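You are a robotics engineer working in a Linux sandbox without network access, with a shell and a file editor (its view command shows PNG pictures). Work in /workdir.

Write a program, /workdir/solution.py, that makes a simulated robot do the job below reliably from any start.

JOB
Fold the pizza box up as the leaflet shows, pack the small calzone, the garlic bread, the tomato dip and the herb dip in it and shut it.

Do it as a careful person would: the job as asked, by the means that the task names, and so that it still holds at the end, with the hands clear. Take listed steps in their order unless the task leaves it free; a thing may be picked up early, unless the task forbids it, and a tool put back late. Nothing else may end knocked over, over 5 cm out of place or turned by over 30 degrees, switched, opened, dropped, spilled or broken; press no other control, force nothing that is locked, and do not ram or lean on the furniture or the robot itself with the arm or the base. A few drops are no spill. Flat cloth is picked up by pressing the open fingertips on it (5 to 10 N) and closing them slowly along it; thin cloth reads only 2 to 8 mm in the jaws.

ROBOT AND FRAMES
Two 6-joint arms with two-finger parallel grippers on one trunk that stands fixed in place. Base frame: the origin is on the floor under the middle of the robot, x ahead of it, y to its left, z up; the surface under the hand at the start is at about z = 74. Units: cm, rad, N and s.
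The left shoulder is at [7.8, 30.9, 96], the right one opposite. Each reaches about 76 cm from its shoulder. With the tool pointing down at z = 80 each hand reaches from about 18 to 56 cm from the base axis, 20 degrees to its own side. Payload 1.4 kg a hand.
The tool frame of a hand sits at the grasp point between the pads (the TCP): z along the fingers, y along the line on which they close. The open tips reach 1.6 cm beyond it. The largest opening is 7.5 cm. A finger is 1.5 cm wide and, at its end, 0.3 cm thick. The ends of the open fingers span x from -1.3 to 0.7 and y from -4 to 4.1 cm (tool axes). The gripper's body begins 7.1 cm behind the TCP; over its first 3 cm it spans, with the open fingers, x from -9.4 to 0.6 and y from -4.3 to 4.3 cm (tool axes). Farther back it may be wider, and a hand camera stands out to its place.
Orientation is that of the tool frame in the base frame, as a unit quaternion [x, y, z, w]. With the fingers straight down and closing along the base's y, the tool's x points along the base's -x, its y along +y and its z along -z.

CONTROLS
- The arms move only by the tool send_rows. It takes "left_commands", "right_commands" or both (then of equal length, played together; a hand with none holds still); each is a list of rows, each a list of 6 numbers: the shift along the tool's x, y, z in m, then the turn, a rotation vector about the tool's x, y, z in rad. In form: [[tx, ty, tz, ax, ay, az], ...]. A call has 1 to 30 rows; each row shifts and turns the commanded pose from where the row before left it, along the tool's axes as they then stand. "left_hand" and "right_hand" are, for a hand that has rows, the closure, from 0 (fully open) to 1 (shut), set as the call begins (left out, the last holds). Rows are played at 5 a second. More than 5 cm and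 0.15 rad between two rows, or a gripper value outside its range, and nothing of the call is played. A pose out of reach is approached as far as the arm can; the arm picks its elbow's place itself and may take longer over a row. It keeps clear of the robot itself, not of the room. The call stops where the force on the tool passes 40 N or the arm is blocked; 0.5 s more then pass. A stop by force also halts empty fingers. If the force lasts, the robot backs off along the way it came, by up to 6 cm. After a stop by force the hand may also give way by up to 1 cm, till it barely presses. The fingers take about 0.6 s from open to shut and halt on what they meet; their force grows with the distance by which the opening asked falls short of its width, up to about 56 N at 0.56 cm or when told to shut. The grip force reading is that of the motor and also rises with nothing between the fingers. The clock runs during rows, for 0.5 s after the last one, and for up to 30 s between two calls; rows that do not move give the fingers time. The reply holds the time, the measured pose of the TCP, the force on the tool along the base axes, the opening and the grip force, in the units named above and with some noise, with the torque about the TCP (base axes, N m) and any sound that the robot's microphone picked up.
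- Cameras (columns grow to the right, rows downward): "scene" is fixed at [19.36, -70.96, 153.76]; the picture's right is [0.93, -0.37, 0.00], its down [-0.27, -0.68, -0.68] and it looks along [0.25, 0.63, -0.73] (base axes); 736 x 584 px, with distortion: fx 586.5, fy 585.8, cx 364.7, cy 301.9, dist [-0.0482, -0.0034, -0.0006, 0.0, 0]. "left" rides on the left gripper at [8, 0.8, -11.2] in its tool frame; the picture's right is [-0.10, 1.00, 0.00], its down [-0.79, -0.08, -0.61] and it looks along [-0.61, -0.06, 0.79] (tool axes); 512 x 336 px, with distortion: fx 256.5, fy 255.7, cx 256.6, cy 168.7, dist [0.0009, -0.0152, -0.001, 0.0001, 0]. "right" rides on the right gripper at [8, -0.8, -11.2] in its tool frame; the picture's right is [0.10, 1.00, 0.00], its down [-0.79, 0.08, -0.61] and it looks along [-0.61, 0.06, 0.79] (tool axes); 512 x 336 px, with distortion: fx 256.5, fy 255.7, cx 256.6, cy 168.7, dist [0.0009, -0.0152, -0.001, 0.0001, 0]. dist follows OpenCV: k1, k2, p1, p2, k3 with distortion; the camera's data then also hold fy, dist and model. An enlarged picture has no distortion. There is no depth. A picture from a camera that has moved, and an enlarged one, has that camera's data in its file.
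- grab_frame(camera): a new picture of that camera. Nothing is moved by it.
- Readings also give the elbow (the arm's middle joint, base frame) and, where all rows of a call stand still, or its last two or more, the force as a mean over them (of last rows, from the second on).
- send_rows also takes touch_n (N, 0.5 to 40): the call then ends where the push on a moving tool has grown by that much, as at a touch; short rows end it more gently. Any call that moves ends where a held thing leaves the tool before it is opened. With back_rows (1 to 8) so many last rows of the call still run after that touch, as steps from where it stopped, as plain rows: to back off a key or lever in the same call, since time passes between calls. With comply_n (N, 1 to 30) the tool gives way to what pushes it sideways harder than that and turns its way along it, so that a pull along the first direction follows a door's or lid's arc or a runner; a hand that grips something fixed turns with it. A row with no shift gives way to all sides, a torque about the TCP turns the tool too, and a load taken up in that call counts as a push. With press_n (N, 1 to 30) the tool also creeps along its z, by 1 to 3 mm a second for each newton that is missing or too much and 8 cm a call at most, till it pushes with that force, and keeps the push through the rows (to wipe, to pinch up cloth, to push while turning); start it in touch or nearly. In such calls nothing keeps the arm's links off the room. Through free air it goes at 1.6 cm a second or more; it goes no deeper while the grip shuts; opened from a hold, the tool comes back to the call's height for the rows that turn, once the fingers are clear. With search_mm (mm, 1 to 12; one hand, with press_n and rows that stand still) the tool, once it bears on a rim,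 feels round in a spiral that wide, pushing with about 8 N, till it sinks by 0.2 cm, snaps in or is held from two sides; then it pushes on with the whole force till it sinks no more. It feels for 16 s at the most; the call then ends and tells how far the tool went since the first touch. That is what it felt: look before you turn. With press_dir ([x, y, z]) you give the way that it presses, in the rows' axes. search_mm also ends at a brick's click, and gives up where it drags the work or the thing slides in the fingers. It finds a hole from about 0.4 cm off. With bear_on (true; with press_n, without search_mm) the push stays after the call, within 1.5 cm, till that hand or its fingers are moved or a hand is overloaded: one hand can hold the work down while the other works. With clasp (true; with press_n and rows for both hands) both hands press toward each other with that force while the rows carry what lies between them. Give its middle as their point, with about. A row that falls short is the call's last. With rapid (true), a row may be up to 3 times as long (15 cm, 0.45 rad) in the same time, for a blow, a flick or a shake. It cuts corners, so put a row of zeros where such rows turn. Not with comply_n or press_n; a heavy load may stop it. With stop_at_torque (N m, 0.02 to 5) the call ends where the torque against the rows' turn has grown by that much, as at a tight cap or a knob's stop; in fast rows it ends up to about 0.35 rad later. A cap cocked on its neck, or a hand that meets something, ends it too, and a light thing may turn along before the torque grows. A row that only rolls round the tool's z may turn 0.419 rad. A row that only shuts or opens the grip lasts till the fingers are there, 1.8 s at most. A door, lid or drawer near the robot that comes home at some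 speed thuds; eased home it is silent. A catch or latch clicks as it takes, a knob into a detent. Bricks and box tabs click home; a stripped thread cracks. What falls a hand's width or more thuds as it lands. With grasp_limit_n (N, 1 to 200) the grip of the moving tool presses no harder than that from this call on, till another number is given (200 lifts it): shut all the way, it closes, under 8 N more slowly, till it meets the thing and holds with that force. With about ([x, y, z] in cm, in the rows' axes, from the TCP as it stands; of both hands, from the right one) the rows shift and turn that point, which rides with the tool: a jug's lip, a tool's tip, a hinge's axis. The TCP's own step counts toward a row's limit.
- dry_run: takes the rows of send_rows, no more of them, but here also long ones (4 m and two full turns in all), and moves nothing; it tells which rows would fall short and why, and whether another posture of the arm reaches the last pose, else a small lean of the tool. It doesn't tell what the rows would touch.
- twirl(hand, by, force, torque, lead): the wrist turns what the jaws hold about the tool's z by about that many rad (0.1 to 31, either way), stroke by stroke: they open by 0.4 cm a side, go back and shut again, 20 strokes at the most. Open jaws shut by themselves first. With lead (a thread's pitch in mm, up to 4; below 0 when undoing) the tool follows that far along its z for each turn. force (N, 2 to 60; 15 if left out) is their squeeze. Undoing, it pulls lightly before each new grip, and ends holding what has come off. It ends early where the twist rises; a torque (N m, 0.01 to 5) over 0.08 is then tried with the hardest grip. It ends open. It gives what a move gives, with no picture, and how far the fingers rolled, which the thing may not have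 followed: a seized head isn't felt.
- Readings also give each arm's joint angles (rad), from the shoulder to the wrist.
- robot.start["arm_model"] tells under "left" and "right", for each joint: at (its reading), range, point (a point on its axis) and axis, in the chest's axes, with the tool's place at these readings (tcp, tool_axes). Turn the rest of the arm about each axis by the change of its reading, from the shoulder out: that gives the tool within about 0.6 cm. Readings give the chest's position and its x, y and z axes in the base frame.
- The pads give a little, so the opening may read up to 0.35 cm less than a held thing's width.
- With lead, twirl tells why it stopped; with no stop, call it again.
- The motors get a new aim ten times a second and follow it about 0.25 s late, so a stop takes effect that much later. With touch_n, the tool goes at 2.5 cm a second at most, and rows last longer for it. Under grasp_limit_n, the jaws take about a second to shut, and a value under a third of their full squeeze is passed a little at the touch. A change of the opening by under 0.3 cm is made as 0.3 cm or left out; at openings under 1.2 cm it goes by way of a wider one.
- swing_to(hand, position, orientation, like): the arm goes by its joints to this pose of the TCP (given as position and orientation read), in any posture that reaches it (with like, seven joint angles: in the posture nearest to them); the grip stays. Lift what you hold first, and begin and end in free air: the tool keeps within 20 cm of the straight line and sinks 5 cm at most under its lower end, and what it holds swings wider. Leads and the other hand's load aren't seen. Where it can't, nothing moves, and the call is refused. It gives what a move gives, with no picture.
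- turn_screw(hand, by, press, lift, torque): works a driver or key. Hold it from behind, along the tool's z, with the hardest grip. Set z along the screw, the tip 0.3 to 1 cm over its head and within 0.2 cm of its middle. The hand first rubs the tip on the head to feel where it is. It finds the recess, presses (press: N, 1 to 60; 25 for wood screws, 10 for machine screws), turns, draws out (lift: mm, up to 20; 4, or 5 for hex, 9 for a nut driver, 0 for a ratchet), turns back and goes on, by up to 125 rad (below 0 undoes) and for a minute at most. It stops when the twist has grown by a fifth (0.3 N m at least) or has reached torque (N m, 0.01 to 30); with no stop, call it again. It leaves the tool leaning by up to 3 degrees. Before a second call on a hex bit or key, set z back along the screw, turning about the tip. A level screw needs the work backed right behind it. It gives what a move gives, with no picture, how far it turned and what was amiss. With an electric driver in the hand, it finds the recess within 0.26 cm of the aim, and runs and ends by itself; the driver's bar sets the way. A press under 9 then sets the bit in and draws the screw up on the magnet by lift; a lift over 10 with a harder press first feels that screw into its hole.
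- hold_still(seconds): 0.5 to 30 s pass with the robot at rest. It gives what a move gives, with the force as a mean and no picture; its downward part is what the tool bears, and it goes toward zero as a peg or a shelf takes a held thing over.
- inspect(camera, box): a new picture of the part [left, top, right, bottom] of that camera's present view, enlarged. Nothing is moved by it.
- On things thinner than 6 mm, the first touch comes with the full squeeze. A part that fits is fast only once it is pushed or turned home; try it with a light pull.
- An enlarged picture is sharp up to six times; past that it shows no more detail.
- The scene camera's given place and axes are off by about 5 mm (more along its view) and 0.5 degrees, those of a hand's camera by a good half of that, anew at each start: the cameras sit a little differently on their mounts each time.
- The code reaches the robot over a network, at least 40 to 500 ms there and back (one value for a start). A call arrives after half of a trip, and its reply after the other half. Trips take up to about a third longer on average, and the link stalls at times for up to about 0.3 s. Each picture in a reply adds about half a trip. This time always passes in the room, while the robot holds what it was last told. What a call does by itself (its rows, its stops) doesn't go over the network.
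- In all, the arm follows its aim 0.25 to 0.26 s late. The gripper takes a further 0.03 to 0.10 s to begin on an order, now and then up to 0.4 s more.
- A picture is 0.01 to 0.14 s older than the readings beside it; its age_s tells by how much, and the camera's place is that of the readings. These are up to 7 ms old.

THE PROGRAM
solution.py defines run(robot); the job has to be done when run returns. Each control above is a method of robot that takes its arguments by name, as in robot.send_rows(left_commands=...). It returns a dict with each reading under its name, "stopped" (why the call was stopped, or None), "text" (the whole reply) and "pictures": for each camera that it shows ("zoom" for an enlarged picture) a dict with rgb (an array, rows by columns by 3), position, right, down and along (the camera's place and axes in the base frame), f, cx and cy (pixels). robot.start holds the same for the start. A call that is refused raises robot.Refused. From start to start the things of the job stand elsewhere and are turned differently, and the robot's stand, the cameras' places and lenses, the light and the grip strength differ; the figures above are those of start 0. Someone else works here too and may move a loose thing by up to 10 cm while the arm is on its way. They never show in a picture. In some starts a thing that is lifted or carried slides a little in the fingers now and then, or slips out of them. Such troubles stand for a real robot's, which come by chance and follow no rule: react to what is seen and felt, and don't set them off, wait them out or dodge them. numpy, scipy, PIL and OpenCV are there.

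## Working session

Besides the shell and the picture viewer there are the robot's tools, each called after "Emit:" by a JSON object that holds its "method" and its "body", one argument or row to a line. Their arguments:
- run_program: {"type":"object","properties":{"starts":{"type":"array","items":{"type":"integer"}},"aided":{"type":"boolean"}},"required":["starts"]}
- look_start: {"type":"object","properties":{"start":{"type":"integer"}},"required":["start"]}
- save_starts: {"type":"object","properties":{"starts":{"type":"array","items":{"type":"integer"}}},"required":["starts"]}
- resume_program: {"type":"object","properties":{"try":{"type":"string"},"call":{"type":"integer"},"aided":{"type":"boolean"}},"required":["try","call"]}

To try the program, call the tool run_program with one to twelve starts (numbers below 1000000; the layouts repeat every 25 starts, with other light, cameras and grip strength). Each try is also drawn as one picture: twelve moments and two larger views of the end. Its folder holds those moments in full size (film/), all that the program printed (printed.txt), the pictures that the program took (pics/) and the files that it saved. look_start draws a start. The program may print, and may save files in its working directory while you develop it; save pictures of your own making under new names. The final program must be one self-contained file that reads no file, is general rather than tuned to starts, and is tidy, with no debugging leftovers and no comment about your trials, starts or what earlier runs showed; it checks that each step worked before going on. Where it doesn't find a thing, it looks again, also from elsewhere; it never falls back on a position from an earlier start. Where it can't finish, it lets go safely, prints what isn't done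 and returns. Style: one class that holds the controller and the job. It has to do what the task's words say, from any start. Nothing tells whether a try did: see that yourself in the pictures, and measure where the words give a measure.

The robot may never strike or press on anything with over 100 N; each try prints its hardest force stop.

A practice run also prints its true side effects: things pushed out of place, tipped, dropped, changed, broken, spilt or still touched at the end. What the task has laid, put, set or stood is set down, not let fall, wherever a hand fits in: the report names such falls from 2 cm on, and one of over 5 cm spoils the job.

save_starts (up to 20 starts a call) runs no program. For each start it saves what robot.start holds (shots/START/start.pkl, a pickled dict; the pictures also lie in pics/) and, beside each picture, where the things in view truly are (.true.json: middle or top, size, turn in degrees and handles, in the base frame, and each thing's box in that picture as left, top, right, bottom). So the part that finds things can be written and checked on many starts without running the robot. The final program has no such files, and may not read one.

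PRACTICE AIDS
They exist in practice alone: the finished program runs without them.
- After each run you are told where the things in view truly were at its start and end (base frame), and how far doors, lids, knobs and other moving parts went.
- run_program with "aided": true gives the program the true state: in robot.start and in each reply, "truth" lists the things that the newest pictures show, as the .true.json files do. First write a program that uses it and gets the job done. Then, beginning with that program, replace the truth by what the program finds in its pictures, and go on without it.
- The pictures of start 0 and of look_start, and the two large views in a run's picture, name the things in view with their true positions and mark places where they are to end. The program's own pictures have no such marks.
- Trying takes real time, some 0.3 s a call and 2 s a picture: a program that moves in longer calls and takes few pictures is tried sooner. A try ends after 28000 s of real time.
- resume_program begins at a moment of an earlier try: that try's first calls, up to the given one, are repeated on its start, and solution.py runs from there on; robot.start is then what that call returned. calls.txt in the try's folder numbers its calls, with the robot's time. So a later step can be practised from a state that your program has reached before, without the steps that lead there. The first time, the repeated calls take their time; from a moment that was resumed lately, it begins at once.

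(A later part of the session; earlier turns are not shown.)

```bash
cd /workdir && cat src/f_steps.py
```

```text
    # ------------------------------------------------------------ holding and sliding the box

    def press(self, way, newtons):
        self.travel(way.hand, way.poses[0], way.width)
        self.follow(way.hand, way.poses[1], pace=.7)
        self.push(way.hand, -newtons * UP)

    def lift_off(self, hand):
        self.push(hand, 0)
        self.follow(hand, shift(0, 0, 3) @ self.goal(hand))

    def hold_down(self, *plans):
        """The rear hand presses on the base where it leaves the front hand room for all its plans."""
        for left in range(3, -1, -1):
            if self.arms[self.rear_hand].force.any():
                return
            if not left:
                raise RuntimeError('the box does not stay in its place')
            box, holds = self.box, self.press_options(itertools.product((-3, 0, 3), (0, 4)))
            works = [self.rate(self.front_hand, options, self.solids(FRONT), box) for options in plans]
            way = self.hold_way(self.rear_hand, holds, 22,
                                lambda body: sum(self.best_beside(ways, body)[0] for ways in works))
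            self.rest(self.front_hand)
            self.press(way, 22)
            self.look(self.front_hand)
            if np.linalg.norm(difference(box, self.box)) > 2.5:
                self.lift_off(self.rear_hand)

    def take(self, hand, squeeze=200):
        """Shuts the hand on a panel."""
        if self.pinch(hand, squeeze) < .1:
            raise RuntimeError('the fingers have missed the card')

    def hold_front(self, height=1.5):
        """The front hand takes the box by its rolled wall."""
        if self.holder is None:
            way = self.handle_way(height, .7)
            self.travel(way.hand, way.poses[0], way.width)
            self.settle(way.hand, .3)
            self.follow(way.hand, way.poses[1])
            self.settle(way.hand)
            self.take(way.hand)
            self.holder, self.held_at = way.hand, way.poses[1]

    def let_go(self, rise, width=OPEN):
        hand, self.holder = self.holder, None
        self.release(hand, width)
        self.back_off(hand, rise)

    def room_at(self, place, aloft):
        """How much room the box has at a place, among the things and on the table."""
        box = on_table(*place)
        poses = panel_poses(box, self.folds)
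        rim = np.vstack([apply(poses[name], strewn(panel.corners, 1.5)[0]) for name, panel in PANELS.items()])
        rooms = [block_distance(solid, rim).min() - 1.5 for solid in [*self.things.values(), *ROBOT_BODY]]
        return min(*rooms, rim[:, 0].min() - (20 if aloft else 14),
                   self.corners(['base'], box)[:, 0].min() + 1.5 - self.table_edge)

    def best_place(self, liked, plans, aloft):
        """A place near the liked one (x, y, yaw) to which the box can slide and where the plans work."""
        arm, here = self.arms[self.holder], self.state()[:3]
        box, goal, grasp = self.box, arm.goal, np.linalg.inv(self.box) @ self.pose(self.holder)
        if self.front_hand == 'left':
            liked = liked[0], -liked[1], np.sign(here[2]) * 180 - liked[2]
        steps, squeezed = vec(1.5, 2.5, 4), min(-1, self.room_at(here, False) - .5)

        @functools.cache
        def work(offset):
            try:
                self.box = on_table(*liked + steps * offset)
                held = self.best(self.holder, [option([grasp])], PANELS, alone=True)
                arm.goal = held.q[0]
                return held.cost + sum(plan().cost for plan in plans)
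            except RuntimeError:
                return np.inf
            finally:
                self.box, arm.goal = box, goal

        @functools.cache
        def cost(offset):
            place = liked + steps * offset
            lack = max(0, -self.room_at(place, aloft))
            if lack > 1 or any(self.room_at(on_way, False) < squeezed for on_way in np.linspace(here, place, 6)[1:-1]):
                return np.inf
            return work(offset) + 6 * lack + np.square(offset).sum() / 15

        def around(offset, most=1):
            return [tuple(np.add(offset, step)) for step in itertools.product((-1, 0, 1), repeat=3)
                    if 0 < np.abs(step).sum() <= most]

        def risk(offset):
            return 1.5 * np.isinf(list(map(work, around(offset)))).sum()

        offsets = sorted(itertools.product(range(-4, 9), range(-8, 7), range(-8, 7)),
                         key=lambda offset: np.linalg.norm(offset) + 3 * np.mod(offset, 2).sum())
        best = better = next((offset for offset in offsets if cost(offset) < np.inf), None)
        if best is None:
            raise RuntimeError('there is no place for the box where the hands can work on it')
        while better:
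            best, least = better, cost(better) + risk(better) - .1
            better = next((offset for offset in sorted(around(best, 3 if risk(best) else 1), key=cost)
                           if cost(offset) < least and cost(offset) + risk(offset) < least), None)
        self.P('place', liked + steps * best, 'cost %.1f+%.1f' % (cost(best), risk(best)), work.cache_info().currsize)
        return on_table(*liked + steps * best)

    def bring(self, liked, *plans, aloft=False):
        """The holding hand slides the box to where the plans work; returns the way of the first."""
        hand, target = self.holder, self.best_place(liked, plans, aloft)
        for _ in range(2):
            if np.linalg.norm(difference(self.box, target) * np.repeat([1, 30], 3)) > 1.5:
                self.rest(OTHER[hand])
                self.held_at = target @ np.linalg.inv(self.box) @ self.goal(hand)
                self.follow(hand, self.held_at, 0, pace=1)
                self.settle(hand, .3)
                self.box = target
                self.look(OTHER[hand])
        return plans[0]()

    def take_aloft(self, way):
        """The holding hand tips the box, and the other closes on a panel."""
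        box, moves = self.box, way.moves
        if way.lift:
            self.rest(way.hand)
            self.together({self.holder: moves @ self.held_at})
            self.settle(self.holder, .3)
        try:
            self.box = moves[-1] @ box
            self.travel(way.hand, way.poses[0], OPEN)
        finally:
            self.box = box
        self.settle(way.hand, .5)
        self.follow(way.hand, way.poses[1])
        self.settle(way.hand, .3)
        self.note('around', way.hand, pic=True)
        self.take(way.hand)

    def until(self, least):
        """Counts the attempts while a crease is folded less than it should be."""
        for attempt in range(5):
            short = [name for name, angle in least.items() if self.folds[name] < angle - attempt]
            if not short:
                return
            if attempt < 4:
                yield attempt
        raise RuntimeError('the %s does not stay folded' % short[0])

    # ------------------------------------------------------------ folding the tray

    def raise_front(self):
        """Takes the front end of the blank up, and ends with the front hand shut on it."""
        hand = self.front_hand
        self.hold_down(self.raise_options())
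        for _ in range(4):
            way, inward = self.best(hand, self.raise_options(), FRONT), self.box[:3, 1]
            over, planted, at_edge = way.poses[:3]
            if self.folds['front'] < 5:
                self.travel(hand, over, way.width)
                self.follow(hand, shift(0, 0, .9) @ planted)
                self.settle(hand)
                for loosening in (True, False):
                    self.follow(hand, planted, -3 * UP, pace=.3)
                    self.follow(hand, at_edge, 5 * inward - 3 * UP, pace=.15)
                    self.note('edge', hand)
                    if loosening:
                        self.follow(hand, [shift(0, 0, z) @ at_edge for z in (1.6, .6)], 5 * inward, pace=.5)
                        self.follow(hand, shift(0, 0, .6) @ planted, 0, pace=.3)
            else:
                self.travel(hand, shift(-1.5 * inward) @ over, way.width)
                self.follow(hand, shift(.5 * UP - 1.5 * inward) @ planted)
                self.settle(hand)
                self.follow(hand, shift(.5 * UP + .5 * inward) @ at_edge, 5 * inward, pace=.5)
            self.follow(hand, way.poses[3:6], 5 * inward, pace=.8)
            self.follow(hand, way.poses[6:-1], 2 * inward)
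            self.note('upright', hand, pic=True)
            if self.pinch(hand) > .1:
                self.follow(hand, way.poses[-1], 0)
                self.folds['front'], self.holder, self.held_at = way.angle, hand, way.poses[-1]
                return
            self.look(hand, 'front')
        raise RuntimeError('the front wall does not come up')

    def take_blank(self):
        """The front hand takes the blank by its raised front end, to slide it about."""
        self.raise_front()
        self.lift_off(self.rear_hand)
        self.look(self.rear_hand, 'front')

    def lean_outward(self):
        """Takes a new hold on the front wall, from which the blank can be tipped away from the robot."""
        self.rest(self.rear_hand)
        way = self.handle_way(3, 0, 80, 20)
        self.release(way.hand, 1.3)
        self.follow(way.hand, way.poses[1])
        self.settle(way.hand, .3)
        self.take(way.hand)
        self.held_at = way.poses[1]
        self.look(self.rear_hand)

    def start_sides(self):
        """Flat sides cannot be picked up, so the blank is tipped by its front wall to crease them."""
        for side in (self.far, self.near):
            name = side + ' side'
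            for _ in self.until({name: 32}):
                if self.holder is None:
                    self.take_blank()
                if side == self.near:
                    self.lean_outward()
                way = self.bring((39, -9, 10), lambda: self.side_way(name), aloft=side == self.near)
                self.take_aloft(way)
                moves = way.moves
                askew = difference(moves[-1] @ way.poses[2], way.poses[1])
                along = [nudge(move @ way.poses[2], askew * share ** 4)
                         for move, share in zip(moves, np.linspace(0, 1, len(moves)))]
                self.together({self.holder: moves[::-1] @ self.held_at, way.hand: along[::-1]})
                self.follow(way.hand, way.poses[3])
                self.call('hold_still', seconds=2)
                self.follow(way.hand, way.poses[2])
                self.release(way.hand)
                self.follow(way.hand, way.poses[4])
                self.push(self.holder, -10 * UP)
                self.push(self.holder, 0)
                self.folds.update({name: 43, side + ' front ear': -10})
                self.look(way.hand, name)

    def lay_front_down(self, plan):
        """Leaves the blank with its front end flat, at a place where the plan works."""
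        hand = self.front_hand
        if self.holder is None and not feasible(plan):
            self.take_blank()
        if self.holder == hand:
            self.bring((39, -9, 10), plan, self.flatten_way)
            self.rest(self.rear_hand)
            self.let_go(9)
            self.folds['front'] = 45
            self.look(hand, 'front')
        for _ in range(3):
            if self.folds['front'] < 22:
                return
            way = self.flatten_way()
            self.rest(self.rear_hand)
            self.travel(hand, way.poses[0], 0)
            self.follow(hand, way.poses[1:], pace=1.2)
            self.push(hand, -8 * UP)
            self.lift_off(hand)
            self.folds['front'] = 14
            self.look(hand, 'front')
        raise RuntimeError('the front wall does not lie down')

    def raise_side(self, side):
        """Bends a side over till it stays upright, and holds it while its front ear is folded in."""
        name, ear, hand = side + ' side', side + ' front ear', self.rear_hand
        for _ in self.until({name: 74, ear: 60}):
            self.lay_front_down(lambda: self.overbend_way(name))
            self.rest(self.front_hand)
            way = self.overbend_way(name)
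            self.travel(hand, way.poses[0], OPEN)
            self.follow(hand, way.poses[1])
            self.settle(hand, .3)
            self.take(hand)
            if self.folds[name] < 78:
                self.follow(hand, way.poses[2:5 if self.folds[ear] < 30 else 4], -3 * UP)
                self.call('hold_still', seconds=15)
                self.note('over', hand, pic=True)
                self.follow(hand, way.poses[5], 0)
                self.folds[side + ' back ear'] -= 5
            self.follow(hand, way.poses[6])
            self.folds[name], self.holder, self.held_at = 90, hand, way.poses[6]
            self.look(self.front_hand, name)
            if self.folds[ear] < 60:
                ahead = {self.near: lambda: self.overbend_way(self.far + ' side'),
                         self.far: lambda: self.sweep_way(self.near + ' back ear', 115, alone=True)}
                self.fold_front_ear(self.bring((39, -3, 21), lambda: self.ear_way(ear), ahead[side]))
                self.folds[ear] = 78
            self.let_go(5, 4)
            self.rest(hand)
            self.look(self.front_hand, name, ear)

    def fold_front_ear(self, way):
        hand = way.hand
        self.push(self.holder, -8 * UP)
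        self.travel(hand, way.poses[0], OPEN)
        self.follow(hand, shift(1.5 * UP) @ way.poses[1])
        self.settle(hand, .3)
        self.follow(hand, way.poses[1], -8 * UP, pace=.7)
        self.follow(hand, way.poses[2], width=3.5, pace=3)
        self.follow(hand, way.poses[3:-2], 0, OPEN, pace=1.2)
        self.settle(hand, .4)
        self.call('hold_still', seconds=2)
        self.note('ear', hand, pic=True)
        self.follow(hand, way.poses[-2:])

    def sweep(self, name, way, seconds):
        hand = way.hand
        self.travel(hand, shift(5 * UP) @ way.poses[0], 0)
        self.follow(hand, way.poses[:-1])
        self.follow(hand, way.poses[-1], pace=.7)
        self.settle(hand, .2)
        self.call('hold_still', seconds=seconds)
        self.note('swept', hand, pic=True)
        self.follow(hand, [*way.poses[-2:0:-1], shift(5 * UP) @ way.poses[1]])

    def raise_sides(self):
        for side in (self.near, self.far):
            self.raise_side(side)

    def fold_back_ears(self):
        hand, names = self.front_hand, ('left back ear', 'right back ear')
        for _ in self.until(dict.fromkeys(names, 40)):
            self.rest(self.rear_hand)
            sweeps = [self.sweep_stages(name, 115) for name in names if self.folds[name] < 40]
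            self.press(self.hold_way(hand, self.press_options([(0, -5), (0, -7.5)], width=0), 15,
                                     lambda body: sum(self.best_chain(stages, body)[0] for stages in sweeps)), 15)
            self.look(self.rear_hand)
            for name in names:
                if self.folds[name] < 40:
                    self.sweep(name, self.sweep_way(name, 115), 1)
< truncated lines 318-471 >
...       self.note('over', hand, pic=True)
                self.follow(hand, way.poses[5])
                self.release(hand, 4)
                self.follow(hand, way.poses[6])
                self.back_off(hand, 2)
                self.follow(self.holder, self.held_at, pace=1)
                self.folds[name] = 88
                self.look(hand, 'back', 'lid', name)

    def fold_flap(self):
        hand = self.rear_hand
        for _ in self.until({'flap': 45}):
            self.raise_lid()
            self.hold_front()
            way = self.bring((40, -12, 13), self.flap_way, aloft=True)
            self.push(self.holder, -8 * UP)
            self.travel(hand, way.poses[0], OPEN)
            self.follow(hand, way.poses[1])
            self.settle(hand, .3)
            self.take(hand)
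            self.follow(hand, way.poses[2:4])
            self.settle(hand, .3)
            self.call('hold_still', seconds=8)
            self.note('over', hand, pic=True)
            self.follow(hand, way.poses[4:7])
            self.release(hand)
            self.follow(hand, way.poses[7])
            self.folds.update(back=10, lid=20, flap=58)
            self.look(hand, *LID[:3])
        self.hold_front()
        self.bring_for_shutting()
        self.let_go(6, 3)
        self.rest(hand)
        self.look(self.front_hand, 'back', 'lid')

    # ------------------------------------------------------------ packing

    def pick(self, name, hand, target):
        """Takes an item lightly, so that it can be set down at the target; returns the way there."""
        item = ITEMS[name]
        for again in range(4):
            before = self.places[name]
            self.locate(name, hand)
            steady = again and apart(before, self.places[name]) < .6
            way = self.moving_way(name, hand, target)
            self.travel(hand, way.poses[0], OPEN)
            self.settle(hand, .25)
            seen = self.spot(name, self.view(hand))
            if (2 if seen is None else apart(seen, self.places[name])) > (2.5 if steady else 1.3):
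                continue
            self.follow(hand, way.poses[1], pace=1)
            self.settle(hand, .2)
            width = self.pinch(hand, item.squeeze, rows=12)
            self.note('picked %.1f N' % self.reading[hand + '_finger_force'], hand)
            if item.size[1] - 2 < width < item.size[1] + 1.2:
                return way
            self.release(hand)
            self.follow(hand, way.poses[0])
        raise RuntimeError('the %s cannot be taken' % name)

    def move_item(self, name, hand, target):
        """Picks an item up and sets it down at a pose, unless it slips out on the way."""
        self.rest(OTHER[hand])
        way = self.pick(name, hand, target)
        width = self.reading[hand + '_grip_width']
        above, down = way.setting.poses
        route = np.concatenate([way.poses[1:], way.carrying.poses, [shift(0, 0, 1.2) @ down]])
        try:
            for poses in (route[1], route[2:-1], route[-1]):
                self.follow(hand, poses, pace=2.5)
                self.settle(hand, .3)
                if self.reading[hand + '_grip_width'] < width - 2:
                    self.grip(hand, OPEN)
                    return self.lift_off(hand)
            self.follow(hand, shift(0, 0, -.1) @ down, pace=.4)
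        except RuntimeError:
            reached = np.linalg.norm((route - self.pose(hand))[:, :3, 3], axis=1).argmin()
            self.holder, self.held_at = hand, route[reached::-1]
            raise
        self.settle(hand, .2)
        self.note('set', hand)
        self.release(hand, way.setting.width)
        self.follow(hand, above)
        self.set_place(name, target)

    def make_room(self):
        """Sets dips that stand where the box will be worked on aside."""
        for name in sorted((name for name in ITEMS if 'dip' in name), key=lambda name: -abs(self.places[name][1, 3])):
            for _ in range(3):
                x, y, _ = here = self.places[name][:3, 3]
                if x > 62 or abs(y) > 45:
                    break
                hand = self.side_of(name)
                spots = GRID[cv2.erode(np.uint8(self.bare_table), np.ones((19, 19))) > 0]
                spots = spots[(spots[:, 1] * np.sign(y) > 50) & (spots[:, 0] > self.table_edge + 5)
                              & (np.linalg.norm((spots - self.arms[hand].point[0])[:, :2], axis=1) < 52)]
                for solid in self.solids([name])[1:]:
                    spots = spots[block_distance(solid, spots) > 7]
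                if not len(spots):
                    break
                self.move_item(name, hand, shift(spots[np.linalg.norm(spots - here, axis=1).argmin()]))
                self.locate(name, hand)
        for hand in HANDS:
            self.rest(hand)

    def hemmed_in(self, name, hand, by):
        """Whether an item is much easier to take once another one has gone."""
        costs = [min((way.cost for way in self.rate(hand, self.grasp_options(ITEMS[name]),
                                                    self.solids(gone), self.places[name])), default=99)
                 for gone in ([name], [name, by])]
        return costs[0] > costs[1] + 3

    def draw_board(self, hand, distance=3.5):
        """Draws the board a little nearer by the fingertips, for food that lies at the end of the reach."""
        board = self.places['board']
        toward = unit((self.arms[hand].point[0] - board[:3, 3]) * (1, 1, 0))
        ways = [apply(turn(UP, angle - yaw_of(board)), toward)[:2] for angle in (0, -12, 12)]
        points = [way / np.max(abs(way) / (BOARD.size[:2] / 2 - 1.3)) for way in ways]
        self.rest(OTHER[hand])
        self.press(self.best(hand, self.press_options(points, BOARD.size[2], 0), ['board'], frame=board), 10)
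        start, self.board_drawn = self.tip(hand), True
        for _ in range(2):
            missing = distance - (self.tip(hand) - start) @ toward
            self.follow(hand, shift(missing * toward) @ self.goal(hand), pace=.4)
            self.note('drawn', hand)
        self.release(hand, 0)
        self.lift_off(hand)
        for name, place in self.places.items():
            if name == 'board' or place[2, 3] > TABLE + BOARD.size[2] / 2:
                self.set_place(name, shift(distance * toward) @ place)

    def pack(self, name):
        hand, item = self.side_of(name), ITEMS[name]
        on_board = self.places[name][2, 3] > TABLE + BOARD.size[2] / 2
        if on_board and not self.board_drawn and apart(self.places[name], shift(self.arms[hand].point[0])) > 64.5:
            self.draw_board(hand)
        if name == 'calzone' and self.hemmed_in(name, hand, 'garlic bread'):
            self.pack('garlic bread')
        for left in range(4, -1, -1):
            facing = self.box @ turn(UP, 180 * (self.front_hand == 'left'))
            target = facing @ shift(*item.place, CARD) @ turn(UP, 90)
            miss = np.linalg.inv(target) @ self.places[name]
            if np.linalg.norm(miss[:2, 3]) < 1.5 and (len(item.yaws) == 1 or abs(miss[1, 0]) < .4):
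                return
            if left:
                self.move_item(name, hand, target)
                self.look(hand)
                self.locate(name, hand)
        raise RuntimeError('the %s does not get to its place' % name)

    # ------------------------------------------------------------ shutting

    def bring_for_shutting(self):
        self.bring((40, -12, 9), self.swing_way, self.brace_way, self.cradle_way, aloft=True)

    def astride(self, way, stance, force=None):
        """Aims that take the rear hand to one of its stances astride the lid's crease."""
        k = list(ASTRIDE).index(stance) - len(ASTRIDE)
        return self.course(way.hand, way.poses[k], way.forces[k] if force is None else force, STRADDLE, 1)

    def swing_lid_over(self):
        """The rear hand swings the lid over while the front hand keeps the box from sliding."""
        front, rear = self.front_hand, self.rear_hand
        self.hold_front(2.6)
        if not feasible(self.swing_way, self.brace_way, self.cradle_way):
            self.bring_for_shutting()
        self.push(front, -12 * UP)
        self.look(rear, *LID[:3])
        way, brace, backward = self.swing_way(), self.brace_way(), self.box[:3, 1]
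        self.P('brace', brace.cost, brace.q[3])
        self.travel(rear, way.poses[0], 0)
        self.push(front, 2.5 * backward - 12 * UP)
        self.follow(rear, way.poses[1:-len(ASTRIDE)], way.forces[1:-len(ASTRIDE)], pace=1.2)
        self.call('hold_still', seconds=5)
        self.note('swung', rear)
        self.note('swung', front, pic=True)
        if apart(self.pose(rear), self.goal(rear)) > 2.5 or (self.goal(front) - self.pose(front))[:3, 3] @ backward > 1.3:
            raise RuntimeError('the back wall does not come up')
        self.release(front, 1.5)
        self.holder = None
        self.follow(front, brace.poses[:-2], 2.5 * backward, brace.width)
        for stance in ('over', 'eased', 'holding'):
            self.send({rear: self.astride(way, stance)})
        self.note('over', rear)
        self.note('over', front, pic=True)
        self.follow(front, brace.poses[-2:], 0)
        return way

    def tuck_flap(self, swing):
        """The front hand bends the flap in and leads it behind the front wall; the rear hand bears the push."""
        front, rear = self.front_hand, self.rear_hand
        way, backward = self.cradle_way(), self.box[:3, 1]
        higher = shift((self.box @ (self.hinge('flap') - flap_crease(87, CRADLE[0][0])))[:3, 3])
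        self.travel(front, higher @ way.poses[0], way.widths[0])
        self.follow(front, [higher @ way.poses[1], way.poses[1]], pace=.8)
        self.settle(front, .3)
        self.send({rear: self.astride(swing, 'eased', -1.5 * backward)})
        self.note('cradle', front)
        for pose, width, (lid, _, newtons) in zip(way.poses[2:], way.widths, CRADLE):
            force = (self.box @ flap_crease(87, lid))[:3, :3] @ (0, newtons, 1.3)
            self.send({front: self.course(front, pose, force, width, .6),
                       rear: self.astride(swing, 'eased', -(force @ backward) * backward)})
            self.note('cradle', front, pic=lid > 80)
        self.send({front: self.course(front, way.poses[-1], 2 * backward - 2 * UP), rear: self.astride(swing, 'home')})
        self.note('home', rear)
        self.release(front, 6)
        self.back_off(front, 5)
        self.folds.update(back=88, lid=84, flap=88)

    def is_shut(self):
        return self.lid_angle() > 177

    def flap_is_in(self):
        return self.is_shut() or self.lid_angle() > 167 and self.folds['flap'] > 85

    def lower_lid(self):
        """Ends with the flap behind the front wall and the rear hand holding the lid down."""
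        front, rear = self.front_hand, self.rear_hand
        if self.lid_angle() < 137:
            way = self.swing_lid_over()
        else:
            way = self.swing_way()
            self.rest(front)
            self.travel(rear, way.poses[0], way.width)
            self.send({rear: self.astride(way, 'over', 0)})
        for _ in range(3):
            self.send({rear: self.astride(way, 'holding')})
            self.folds.update(back=89, lid=62, flap=60)
            self.look(front, 'lid', 'flap')
            if not self.flap_is_in():
                self.tuck_flap(way)
                self.look(front, 'lid', 'flap')
            if self.flap_is_in():
                return
        raise RuntimeError('the flap does not go in')

    def shut(self):
        front, rear = self.front_hand, self.rear_hand
        for name in ITEMS:
            self.things.pop(name, None)
        self.rest(rear)
        self.look(front)
        if not self.is_shut():
            self.lower_lid()
        self.press(self.best(front, self.press_options([(0, -7)], 5.2, 0, most=21), PANELS), 18)
        self.push(rear, 0)
        self.back_off(rear, 6)
        self.call('hold_still', seconds=5)
        self.lift_off(front)
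        self.rest(rear)
        self.folds.update(back=88, lid=93, flap=86)
        self.look(front, 'lid')
        self.rest(front)
        if not self.is_shut():
            raise RuntimeError('the lid does not stay shut')

    # ------------------------------------------------------------ the whole job

    def stand_clear(self):
        """Puts down and lets go of what the hands hold, and takes them out of the way."""
        for hand in sorted(HANDS, key=lambda hand: hand == self.holder):
            moves = [functools.partial(self.release, hand, min(OPEN, self.reading[hand + '_grip_width'] + 2.5)),
                     functools.partial(self.back_off, hand, 6), functools.partial(self.rest, hand)]
            if hand == self.holder:
                moves.insert(0, functools.partial(self.follow, hand, self.held_at, 0))
            for move in moves:
                with contextlib.suppress(RuntimeError, self.robot.Refused):
                    move()
        self.holder = None

    def steps(self):
        """What is to be done, how, and which creases that may leave at any angle."""
        sides, back_ears = ('left side', 'right side'), ('left back ear', 'right back ear')
        return [('find the box', self.calibrate, None),
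                ('find the food', self.find_things, None),
                ('make room', self.make_room, None),
                ('crease the sides', self.start_sides, ('front', *sides)),
                ('raise the sides and fold the front ears in', self.raise_sides, ('front', *sides, *FRONT[3:])),
                ('fold the back ears in', self.fold_back_ears, back_ears),
                ('roll the front wall', self.roll_front, FRONT[:3]),
                ('press its tabs home', self.press_wall_top, ()),
                ('square the back ears', self.set_back_ears, back_ears),
                ('raise the lid and fold its wings in', self.fold_wings, LID),
                ('fold the flap in', self.fold_flap, LID[:3]),
                *[('pack the ' + name, functools.partial(self.pack, name), ()) for name in ITEMS],
                ('shut the box', self.shut, LID[:3])]

    def attempt(self, what, step, creases):
        """Tries a step up to three times, each time from what the cameras then show."""
        for again in range(3):
            self.variety = 1.5 * again
            try:
                if again and creases is not None:
                    self.look(HANDS[again % 2], *creases)
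                step()
                return True
            except (RuntimeError, self.robot.Refused) as trouble:
                print('Could not %s: %s.' % (what, trouble))
                self.stand_clear()
        return False

    def run(self):
        steps = self.steps()
        while steps and self.attempt(*steps[0]):
            steps.pop(0)
        print('Not done: %s.' % ', '.join(step[0] for step in steps) if steps else 'The box is packed and shut.')
```

```bash
cd /workdir && sed -n 316,474p src/f_steps.py
```

```text
                if self.folds[name] < 40:
                    self.sweep(name, self.sweep_way(name, 115), 1)
                    self.folds[name] = 60
            self.look(self.rear_hand, *names)
            self.lift_off(hand)

    def stroke(self, table):
        """Leads the front hand through a table of places, openings and forces at the front wall."""
        way = self.roll_way(table, alone=False)
        self.travel(way.hand, way.poses[0], way.width)
        forces = np.array([self.box[:3, :3] @ (0, y, z) for *_, y, z in table])
        for width, rows in itertools.groupby(range(1, len(table)), lambda k: table[k][3]):
            rows = list(rows)
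            self.follow(way.hand, way.poses[rows], forces[rows], width, pace=1)
        width = self.pinch(way.hand, rows=6)
        self.note('stroke', way.hand, pic=True)
        return width

    def seat_tabs(self):
        """With the rolled wall between the fingers, draws its inner side down till the tabs click."""
        hand = self.front_hand
        for _ in range(6):
            self.release(hand, 1.5)
            self.follow(hand, shift(0, 0, TABLE + 2.2 - apply(self.goal(hand), TIP * UP)[2]) @ self.goal(hand))
            self.settle(hand, .4)
            width = self.pinch(hand, 8, rows=8)
            self.note('held %.1f N' % self.reading[hand + '_finger_force'], hand, pic=True)
            if width > 1.15:
                self.pinch(hand, rows=6)
                continue
            for newtons in (12, 20, 26, 32):
                if self.clicks < 2:
                    self.push(hand, -newtons * UP)
            self.note('seat', hand, pic=True)
            if self.clicks >= 2:
                return

    def look_at_front(self):
        if self.clicks < 2:
            self.look(self.front_hand, *FRONT[:3])
        else:
            self.folds.update(dict.fromkeys((*FRONT, 'left side', 'right side'), 90))
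            self.look(self.front_hand, 'front')

    def crease_front(self):
        """Bends the front wall up against the ears, and slides the box to where it can be rolled."""
        self.raise_front()
        hand, hinge = self.front_hand, self.box @ self.hinge('front')
        self.follow(hand, turn(hinge[:3, 0], self.folds['front'] - 94, hinge[:3, 3]) @ self.held_at)
        self.call('hold_still', seconds=5)
        self.follow(hand, self.held_at)
        self.lift_off(self.rear_hand)
        self.bring((39, -5, 12), self.roll_way, lambda: self.roll_way(RETUCK))
        self.rest(self.rear_hand)
        self.let_go(9)
        self.folds['front'] = 52
        self.look(hand, 'front')

    def roll_front(self):
        """Raises the front wall, rolls the inner wall over the ears and seats its tabs."""
        hand = self.front_hand
        for _ in range(7):
            rolled = self.folds['top'] + self.folds['inner']
            if self.clicks >= 2:
                return
            if rolled < 28 and self.folds['front'] < 42:
                self.crease_front()
                continue
            table = HOOK if rolled < 28 else TUCK if rolled < 56 else RETUCK
            if not feasible(lambda: self.roll_way(table, alone=False)):
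                self.lift_off(self.rear_hand)
            self.hold_down(*map(self.roll_options, {table, TUCK}))
            width = self.stroke(table)
            if table == HOOK:
                self.release(hand)
                self.back_off(hand, 6)
                self.folds['top'] = 42
                self.look(hand, 'front', 'top')
                continue
            if .6 < width < 2.2 and self.tip(hand)[2] < TABLE + 3:
                self.seat_tabs()
            self.release(hand, 4)
            self.back_off(hand, 8)
            self.look_at_front()
            if self.clicks < 2 and self.folds['front'] > 84:
                self.press_wall_top()
        if self.clicks < 2 and self.folds['front'] < 84:
            raise RuntimeError('the tabs do not click into their slots')

    def press_wall_top(self):
        """Presses the seated tabs fully home."""
        hand = self.front_hand
        if self.arms[self.rear_hand].force.any():
            self.lift_off(self.rear_hand)
        self.rest(self.rear_hand)
        way = self.best(hand, self.press_options([(0, -9.6)], 5.3, OPEN, (90, 270), 18), FRONT)
        self.travel(hand, way.poses[0], OPEN)
        self.follow(hand, shift(.7 * UP) @ way.poses[1])
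        self.settle(hand)
        self.follow(hand, way.poses[1], pace=.5)
        for newtons in (10, 18, 26):
            self.push(hand, -newtons * UP)
        self.note('top', hand, pic=True)
        self.lift_off(hand)
        self.look_at_front()
        if self.folds['front'] < 80:
            raise RuntimeError('the front wall does not stay up')

    # ------------------------------------------------------------ creasing the lid

    def set_back_ears(self):
        """The back wall gets past the ears only if these stay square."""
        for name in ('left back ear', 'right back ear'):
            for attempt in self.until({name: 87}):
                self.hold_front()
                way = self.bring((39, -3, 20), lambda: self.sweep_way(name, 158))
                self.push(self.holder, -8 * UP)
                self.sweep(name, way, 10 + 5 * attempt)
                self.folds[name] = 90
                self.look(way.hand, name)

    def raise_lid(self):
        hand = self.rear_hand
        for _ in range(3):
            if self.hinge('flap')[2, 3] > 7:
                return
            self.hold_front()
            way = self.bring((43, -17, 19), self.lift_way, aloft=True)
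            self.take_aloft(way)
            moves = way.moves
            down = [nudge(way.poses[1], difference(*way.poses[1:3]) * share) for share in np.linspace(0, 1, len(moves))]
            self.together({self.holder: moves[::-1] @ self.held_at, hand: down})
            self.push(self.holder, -10 * UP)
            self.follow(hand, way.poses[3:5], [self.box[:3, :3] @ polar(0, a, 2) for a in (115, 85)])
            self.call('hold_still', seconds=5)
            self.note('up', hand, pic=True)
            self.follow(hand, way.poses[[3, 5]], 0)
            self.release(hand)
            self.follow(hand, way.poses[6])
            self.folds.update(back=20, lid=20)
            self.look(hand, 'back', 'lid')
        raise RuntimeError('the lid does not stay up')

    def fold_wings(self):
        hand = self.rear_hand
        for name, liked in ((self.far + ' wing', (43, -17, 19)), (self.near + ' wing', (44, -20, 17))):
            for attempt in self.until({name: 81}):
                self.raise_lid()
                self.hold_front()
                way = self.bring(liked, lambda: self.wing_way(name), aloft=True)
                self.take_aloft(way)
                self.push(self.holder, -8 * UP)
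                self.follow(hand, way.poses[2:5])
                self.settle(hand, .3)
                self.call('hold_still', seconds=12 + 6 * attempt)
                self.note('over', hand, pic=True)
                self.follow(hand, way.poses[5])
                self.release(hand, 4)
                self.follow(hand, way.poses[6])
```

```bash
cd /workdir && cat src/c_motion.py
```

```text
# ---------------------------------------------------------------- the controller and the job

ROBOT_BODY = [block(np.eye(4), (-10, -46, 83), (18.2, 46, 89.5)),
              block(np.eye(4), (-8, -8, 0), (8, 8, 84)),
              block(np.eye(4), (-8, -4, 88), (3, 4, 160))]
TABLE_TOP = block(np.eye(4), (-200, -200, 0), (200, 200, TABLE))
TOO_TIGHT = .75  # 0 is ample room or play, 1 is a touch or a joint at its end


def option(poses, width=0.0, cost=0.0, **notes):
    """One way for a hand to do a step."""
    return SimpleNamespace(poses=np.array(poses), width=width, cost=cost, **notes)


def tightness_cost(tightness):
    return 6 * np.maximum(tightness, 0) ** 2 + 30 * (tightness > TOO_TIGHT)


def crowding(a, b):
    """How tight it gets between two arms, over all their postures."""
    gaps = cdist(a.middle.reshape(-1, 3), b.middle.reshape(-1, 3))
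    gaps = gaps.reshape(len(a.middle), -1, len(b.middle), len(b.radius)).min((0, 2))
    return 1 - (gaps - a.radius[:, None] - b.radius).min() / 4


def feasible(*plans):
    try:
        return all(plan() for plan in plans)
    except RuntimeError:
        return False


class Job:
    def __init__(self, robot):
        self.robot = robot
        self.reading = robot.start
        self.cameras = {name: camera_of(picture) for name, picture in robot.start['pictures'].items()}
        self.arms = {}
        chest = np.array(robot.start['chest position'])
        for hand in HANDS:
            arm = self.arms[hand] = arm_from(robot.start['arm_model'][hand], chest)
            arm.goal = self.joints(hand)
            arm.command, arm.checks = read_pose(arm, arm.goal)[0], 12
            arm.camera = np.linalg.inv(arm.command) @ self.cameras[hand].pose
            arm.lead, arm.trim, arm.force, arm.width = np.zeros(6), np.zeros(6), np.zeros(3), OPEN
        self.casts = dict.fromkeys(self.cameras, 0)
        self.scene_flaw = np.eye(4)
        self.box = None
        self.folds = dict.fromkeys(CREASES, 0.0)
        self.things, self.places = {}, {}
        self.bare_table, self.table_edge = None, None
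        self.front_hand, self.rear_hand, self.near, self.far = None, None, None, None
        self.holder, self.held_at = None, None
        self.clicks, self.board_drawn = 0, False
        self.random, self.variety = np.random.default_rng(0), 0

    # ------------------------------------------------------------ moving

    def joints(self, hand):
        return np.array(self.reading[hand + '_joint angles'])[JOINTS]

    def pose(self, hand):
        return true_pose(self.arms[hand], self.joints(hand))[0]

    def tip(self, hand):
        return apply(self.pose(hand), TIP * UP)

    def goal(self, hand):
        return true_pose(self.arms[hand], self.arms[hand].goal)[0]

    def call(self, control, **arguments):
        reply = getattr(self.robot, control)(**arguments)
        if 'left_position' in reply:
            self.reading = reply
        self.clicks += str(reply.get('heard')).count('click')
        return reply

    def send(self, aims, **settings):
        """Sends the arms through these joint aims, with the fingers at their set widths."""
        count = np.arange(max(map(len, aims.values())))
        aims = {hand: rows.take(count, 0, mode='clip') for hand, rows in aims.items()}
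        poses = {hand: np.concatenate([[arm.command], read_pose(
            arm, np.clip(aims[hand], arm.low + .003, arm.high - .003))])
            for hand, arm in self.arms.items() if hand in aims}
        steps = {hand: np.linalg.inv(p[:-1]) @ p[1:] for hand, p in poses.items()}
        parts = np.max([np.maximum(np.linalg.norm(s[:, :3, 3], axis=1) / 4.9,
                                   np.linalg.norm(rotvec_of(s), axis=1) / .148)
                        for s in steps.values()], 0).astype(int) + 1
        rows = {hand: [np.r_[apply(spin(-w * k / n), step[:3, 3]) / 100, w] / n
                       for step, w, n in zip(s, rotvec_of(s), parts) for k in range(n)]
                for hand, s in steps.items()}
        for first in range(0, parts.sum(), 30):
            batch = {hand + '_commands': np.array(r[first:first + 30]).tolist()
                     for hand, r in rows.items()}
            if 'fall short' in self.call('dry_run', **batch)['text']:
                self.break_off(aims, 'a move is out of reach')
            grips = {hand + '_hand': 1 - self.arms[hand].width / OPEN for hand in aims}
            reply = self.call('send_rows', **batch, **grips, **settings)
            for hand, arm in self.arms.items():
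                for row in rows.get(hand, [])[first:first + 30]:
                    arm.command = arm.command @ shift(100 * row[:3]) @ spin(row[3:])
                if reply['stopped'] or hand + ' hand out of reach' in reply['text']:
                    arm.command, arm.checks = read_pose(arm, self.joints(hand))[0], .3
            slip = re.search(r'row (\d+).*left the tool', reply['stopped'] or '')
            if slip:
                played = np.searchsorted(parts.cumsum(), first + int(slip[1]))
                return self.send({hand: aims[hand][played:] if hand in aims else self.staying(hand)
                                  for hand in HANDS}, **settings)
            if reply['stopped']:
                self.break_off(HANDS, 'a move was stopped')

    def break_off(self, hands, why):
        """After a move that was not played out, goes on from where the arms are."""
        for hand in hands:
            arm = self.arms[hand]
            arm.goal, arm.lead, arm.force = self.joints(hand), np.zeros(6), np.zeros(3)
        raise RuntimeError(why)

    def aims(self, hand, goals, forces):
        """Joint aims that lead the goals by the joints' friction and by the force to be given."""
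        arm = self.arms[hand]
        if abs(goals[-1] - arm.goal).max() > .01:
            goals, forces = [*goals, goals[-1], goals[-1]], [*forces, forces[-1], forces[-1]]
        aims = []
        for goal, trailing in zip(goals, friction(arm, goals)):
            step, arm.goal = goal - arm.goal, goal
            arm.lead = np.clip(arm.lead + step / .002, -1, 1)
            arm.trim = arm.trim * np.exp(-abs(step) / .05) * (arm.trim * arm.lead > 0)
            aims.append(goal + arm.lead * trailing + arm.trim + DRAG * step)
        arm.force = forces[-1]
        return aims + strain(arm, goals, forces)

    def check_command(self, hand):
        """A stop shifts the commanded pose unreported; in free air the joints show where it lies."""
        arm, q = self.arms[hand], self.joints(hand)
        arm.checks = min(arm.checks + 1, 12)
        shown = read_pose(arm, q + .9 * arm.lead * friction(arm, q))[0]
        arm.command = nudge(arm.command, difference(arm.command, shown) / arm.checks)

    def staying(self, hand, rows=1):
        arm = self.arms[hand]
        return self.aims(hand, [arm.goal] * rows, [arm.force] * rows)

    def course(self, hand, poses, force=None, width=None, pace=1.5):
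        """Aims for straight lines through poses, pushing with one force or with one at each."""
        arm = self.arms[hand]
        poses = np.concatenate([[self.goal(hand)], np.reshape(poses, (-1, 4, 4))])
        forces = np.tile(arm.force, (len(poses), 1))
        if force is not None:
            forces[1:] = force
        if width is not None:
            arm.width = width
        way, pushes = [], []
        for k, step in enumerate(difference(poses[:-1], poses[1:])):
            change = forces[k + 1] - forces[k]
            size = max(np.linalg.norm(step * (1, 1, 1, 14, 14, 14)) / pace, abs(change).max() / 6)
            for share in np.linspace(0, 1, int(size) + 2)[1:]:
                way.append(nudge(poses[k], step * share))
                pushes.append(forces[k] + change * share)
        return self.aims(hand, solve_true(arm, way), pushes)

    def follow(self, hand, poses, force=None, width=None, pace=1.5):
        self.send({hand: self.course(hand, poses, force, width, pace)})

    def together(self, ways):
        """Moves both hands in step, each through its own row of poses."""
        self.send({hand: self.aims(hand, solve_true(self.arms[hand], poses), np.zeros((len(poses), 3)))
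                   for hand, poses in ways.items()})

    def push(self, hand, force):
        self.follow(hand, self.goal(hand), force)

    def grip(self, hand, width, rows=2, **settings):
        """Sets the opening and returns what it comes to."""
        self.arms[hand].width = width
        self.send({hand: self.staying(hand, rows)}, **settings)
        return self.reading[hand + '_grip_width']

    def pinch(self, hand, squeeze=200, rows=3):
        """Shuts the hand with at most that force, and returns the width of what it holds."""
        return self.grip(hand, 0, rows, grasp_limit_n=squeeze)

    def release(self, hand, width=OPEN):
        """Lets the arm go slack where it is, so that it does not jump, and opens the hand."""
        arm = self.arms[hand]
        arm.goal, arm.lead, arm.force = self.joints(hand), np.zeros(6), np.zeros(3)
        self.grip(hand, arm.width, rows=1)
        self.grip(hand, width, grasp_limit_n=200)

    def back_off(self, hand, distance):
        self.follow(hand, self.goal(hand) @ shift(0, 0, -distance), 0)

    def settle(self, hand, within=.15):
        """Works the joints that friction holds off their goals closer to them."""
        arm = self.arms[hand]
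        levers = jacobian(arm, arm.goal)[0, :3]
        for _ in range(4):
            miss = arm.goal - self.joints(hand)
            if not within < np.linalg.norm(levers @ miss) < 2.5:
                break
            matters = abs(miss) * np.linalg.norm(levers, axis=0).clip(10) > within / 2
            led = np.sign(miss) * arm.lead > .8
            arm.trim = arm.trim + matters * led * .9 * miss.clip(-.025, .025)
            arm.lead = np.where(matters & ~led, .85 * np.sign(miss), arm.lead)
            self.grip(hand, arm.width, rows=1)

    # ------------------------------------------------------------ planning

    def solids(self, without=(), box=None, **folds):
        """All that the arms have to keep clear of."""
        named = dict(self.things)
        if self.box is not None:
            poses = panel_poses(self.box if box is None else box, {**self.folds, **folds})
            for name, panel in PANELS.items():
                named[name] = block(poses[name], panel.corners.min(0) - CARD / 2 * UP,
                                    panel.corners.max(0) + CARD / 2 * UP)
        return [TABLE_TOP] + [solid for name, solid in named.items() if name not in without]

    def gaps(self, hand, q, width, solids):
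        """The arm's balls in some postures, their gaps to the solids, and the joints' play."""
        arm = self.arms[hand]
        body = balls(arm, q, width)
        gap = np.min([block_distance(solid, body.middle) for solid in solids], 0)
        for solid in ROBOT_BODY:
            gap[:, 5:] = np.minimum(gap[:, 5:], block_distance(solid, body.middle[:, 5:]))
        wrist = len(arm.balls)
        to_upper_arm = np.linalg.norm(body.middle[:, wrist:, None] - body.middle[:, None, :6:2], axis=3).min(2)
        gap[:, wrist:] = np.minimum(gap[:, wrist:], to_upper_arm - 6)
        return body, gap - body.radius, np.minimum(q - arm.low, arm.high - q).min(1)

    def rate(self, hand, options, solids, frame=np.eye(4)):
        """The options, given in a frame, that the hand can carry out: the cheapest first."""
        arm = self.arms[hand]

        def reach(poses, margin):
            q, spare = solve(arm, poses)
            q, spare = q.reshape(len(poses), -1, 6), spare.reshape(len(poses), -1).min(1)
            return q, spare, (spare > 8 * margin) & ((q > arm.low + margin) & (q < arm.high - margin)).all((1, 2))

        if not options:
            return []
        poses = frame @ np.array([way.poses for way in options])
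        q, _, fits = reach(poses, 0)
        if not fits.any():
            return []
        options, poses, q = list(itertools.compress(options, fits)), poses[fits], q[fits].reshape(-1, 6)
        body, gaps, play = self.gaps(hand, q, options[0].width, solids)
        tight = np.maximum((1 - gaps / body.room)[:, ~body.at_tip].max(1), 1 - play / .4)
        q, spare, fits = reach(poses @ np.linalg.inv(true_pose(arm, q)).reshape(poses.shape) @ poses, .06)
        tight = np.maximum(tight.reshape(len(poses), -1).max(1), .8 - spare / 5)
        rated = []
        for k, middle in enumerate(np.split(body.middle, len(poses))):
            if fits[k] and tight[k] <= TOO_TIGHT:
                way = SimpleNamespace(**vars(options[k]), hand=hand, q=q[k])
                way.poses = poses[k]
                way.cost += tightness_cost(tight[k]) + self.variety * self.random.random()
                way.body = SimpleNamespace(middle=middle, radius=body.radius)
                rated.append(way)
        return sorted(rated, key=lambda way: way.cost)

    @staticmethod
    def best_beside(ways, body):
        """The best of the rated ways, and its cost, with the other arm where body says."""
        cost, best = np.inf, None
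        for way in ways:
            if way.cost >= cost:
                break
            total = way.cost + tightness_cost(crowding(way.body, body))
            if total < cost:
                cost, best = total, way
        return cost, best

    def best(self, hand, options, without=(), alone=False, frame=None):
        """The best of the options, given in the frame of the box, beside the other arm or alone."""
        ways = self.rate(hand, options, self.solids(without), self.box if frame is None else frame)
        cost, way = self.best_beside(ways, self.claim(OTHER[hand], alone))
        if cost > 25:
            raise RuntimeError('the %s hand cannot get at its work' % hand)
        way.cost = cost
        return way

    @staticmethod
    def best_chain(stages, body):
        """One rated pose from each stage, beside the other arm's body: the cost and the poses."""
        if not all(stages):
            return np.inf, None
        costs, chains, last = np.zeros(1), [[]], None
        for ways in stages:
            q = np.array([way.q[0] for way in ways])
            moves = np.zeros((1, len(q))) if last is None else cdist(last, q, 'sqeuclidean')
            own = [way.cost + tightness_cost(crowding(way.body, body)) for way in ways]
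            total = costs[:, None] + 2 * moves + 4 * moves ** 2 + own
            chains = [chains[k] + [way.poses[0]] for k, way in zip(total.argmin(0), ways)]
            costs, last = total.min(0), q
        return costs.min() / len(stages), np.array(chains[costs.argmin()])

    def body(self, hand):
        arm = self.arms[hand]
        return balls(arm, solve(arm, self.pose(hand))[0], self.reading[hand + '_grip_width'])

    def claim(self, hand, resting=False):
        arm = self.arms[hand]
        return claimed(arm, self.rest_pose(hand) if resting else self.goal(hand), arm.force, arm.width)

    def travel(self, hand, pose, width=None, without=()):
        """Takes the hand to a pose on a way that keeps clear of everything."""
        arm = self.arms[hand]
        widest = max(arm.width, width or 0)
        solids, other = self.solids(without), self.claim(OTHER[hand])

        def tightness(q):
            body, gaps, play = self.gaps(hand, q, widest, solids)
            between = [cdist(body.middle.reshape(-1, 3), middle) - other.radius for middle in other.middle]
            gaps = np.minimum(gaps, np.min(between, (0, 2)).reshape(gaps.shape) - body.radius)
            return 1 - np.minimum(gaps.min(1) / 4, play / .3)

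        def line(a, b, step):
            return np.linspace(a, b, int(abs(b - a).max() / step) + 2)[1:]

        if arm.force.any():
            self.push(hand, 0)
        ends = np.array([self.goal(hand), pose])
        aside = vec(3, arm.point[0, 1] / 3, 1)
        lifted = [shift(offset) @ ends for offset in (0 * UP, 4 * UP, 9 * UP, 15 * UP, aside)]
        nodes = solve(arm, np.concatenate(lifted + [[self.rest_pose(hand)]]))[0]
        nodes[2:] = nodes[2:].clip(arm.low + .25, arm.high - .25)
        at_ends = tightness(nodes[:2])
        for spread, allowed in ((.2, .3), (.35, .55), (.5, .8)):
            seeds = nodes[self.random.integers(0, 11, (2, 60))]
            share = self.random.random((60, 1))
            extra = seeds[0] * share + seeds[1] * (1 - share) + self.random.normal(0, spread, (60, 6))
            nodes = np.vstack([nodes, extra[tightness(extra) < allowed]])
            weighted = nodes * (2, 2, 1.5, 1, 1, .5)
            lengths = cdist(weighted, weighted) + .05
            for _ in range(150):
                distance, before = dijkstra(lengths, indices=1, return_predecessors=True)
                if np.isinf(distance[0]):
                    break
                k, goals = 0, []
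                while k != 1:
                    q = line(nodes[k], nodes[before[k]], .015)
                    near_end = (at_ends + .05 - cdist(q, nodes[:2])).max(1)
                    if np.any(tightness(q) > np.maximum(allowed, near_end)):
                        lengths[k, before[k]] = lengths[before[k], k] = np.inf
                        break
                    goals.extend(line(nodes[k], nodes[before[k]], .11))
                    k = before[k]
                else:
                    arm.width = arm.width if width is None else width
                    goals = solve_true(arm, read_pose(arm, goals))
                    self.send({hand: self.aims(hand, goals, np.zeros((len(goals), 3)))})
                    return self.check_command(hand)
        raise RuntimeError('the %s hand finds no way' % hand)

    def rest_pose(self, hand):
        y = self.arms[hand].point[0, 1]
        return shift(29, 1.25 * y, TABLE + 19) @ turn(UP, -35 * np.sign(y)) @ finger_pose(0, lean=-10)

    def rest(self, hand):
        if np.linalg.norm(difference(self.goal(hand), self.rest_pose(hand))) > 1:
            self.travel(hand, self.rest_pose(hand))
```

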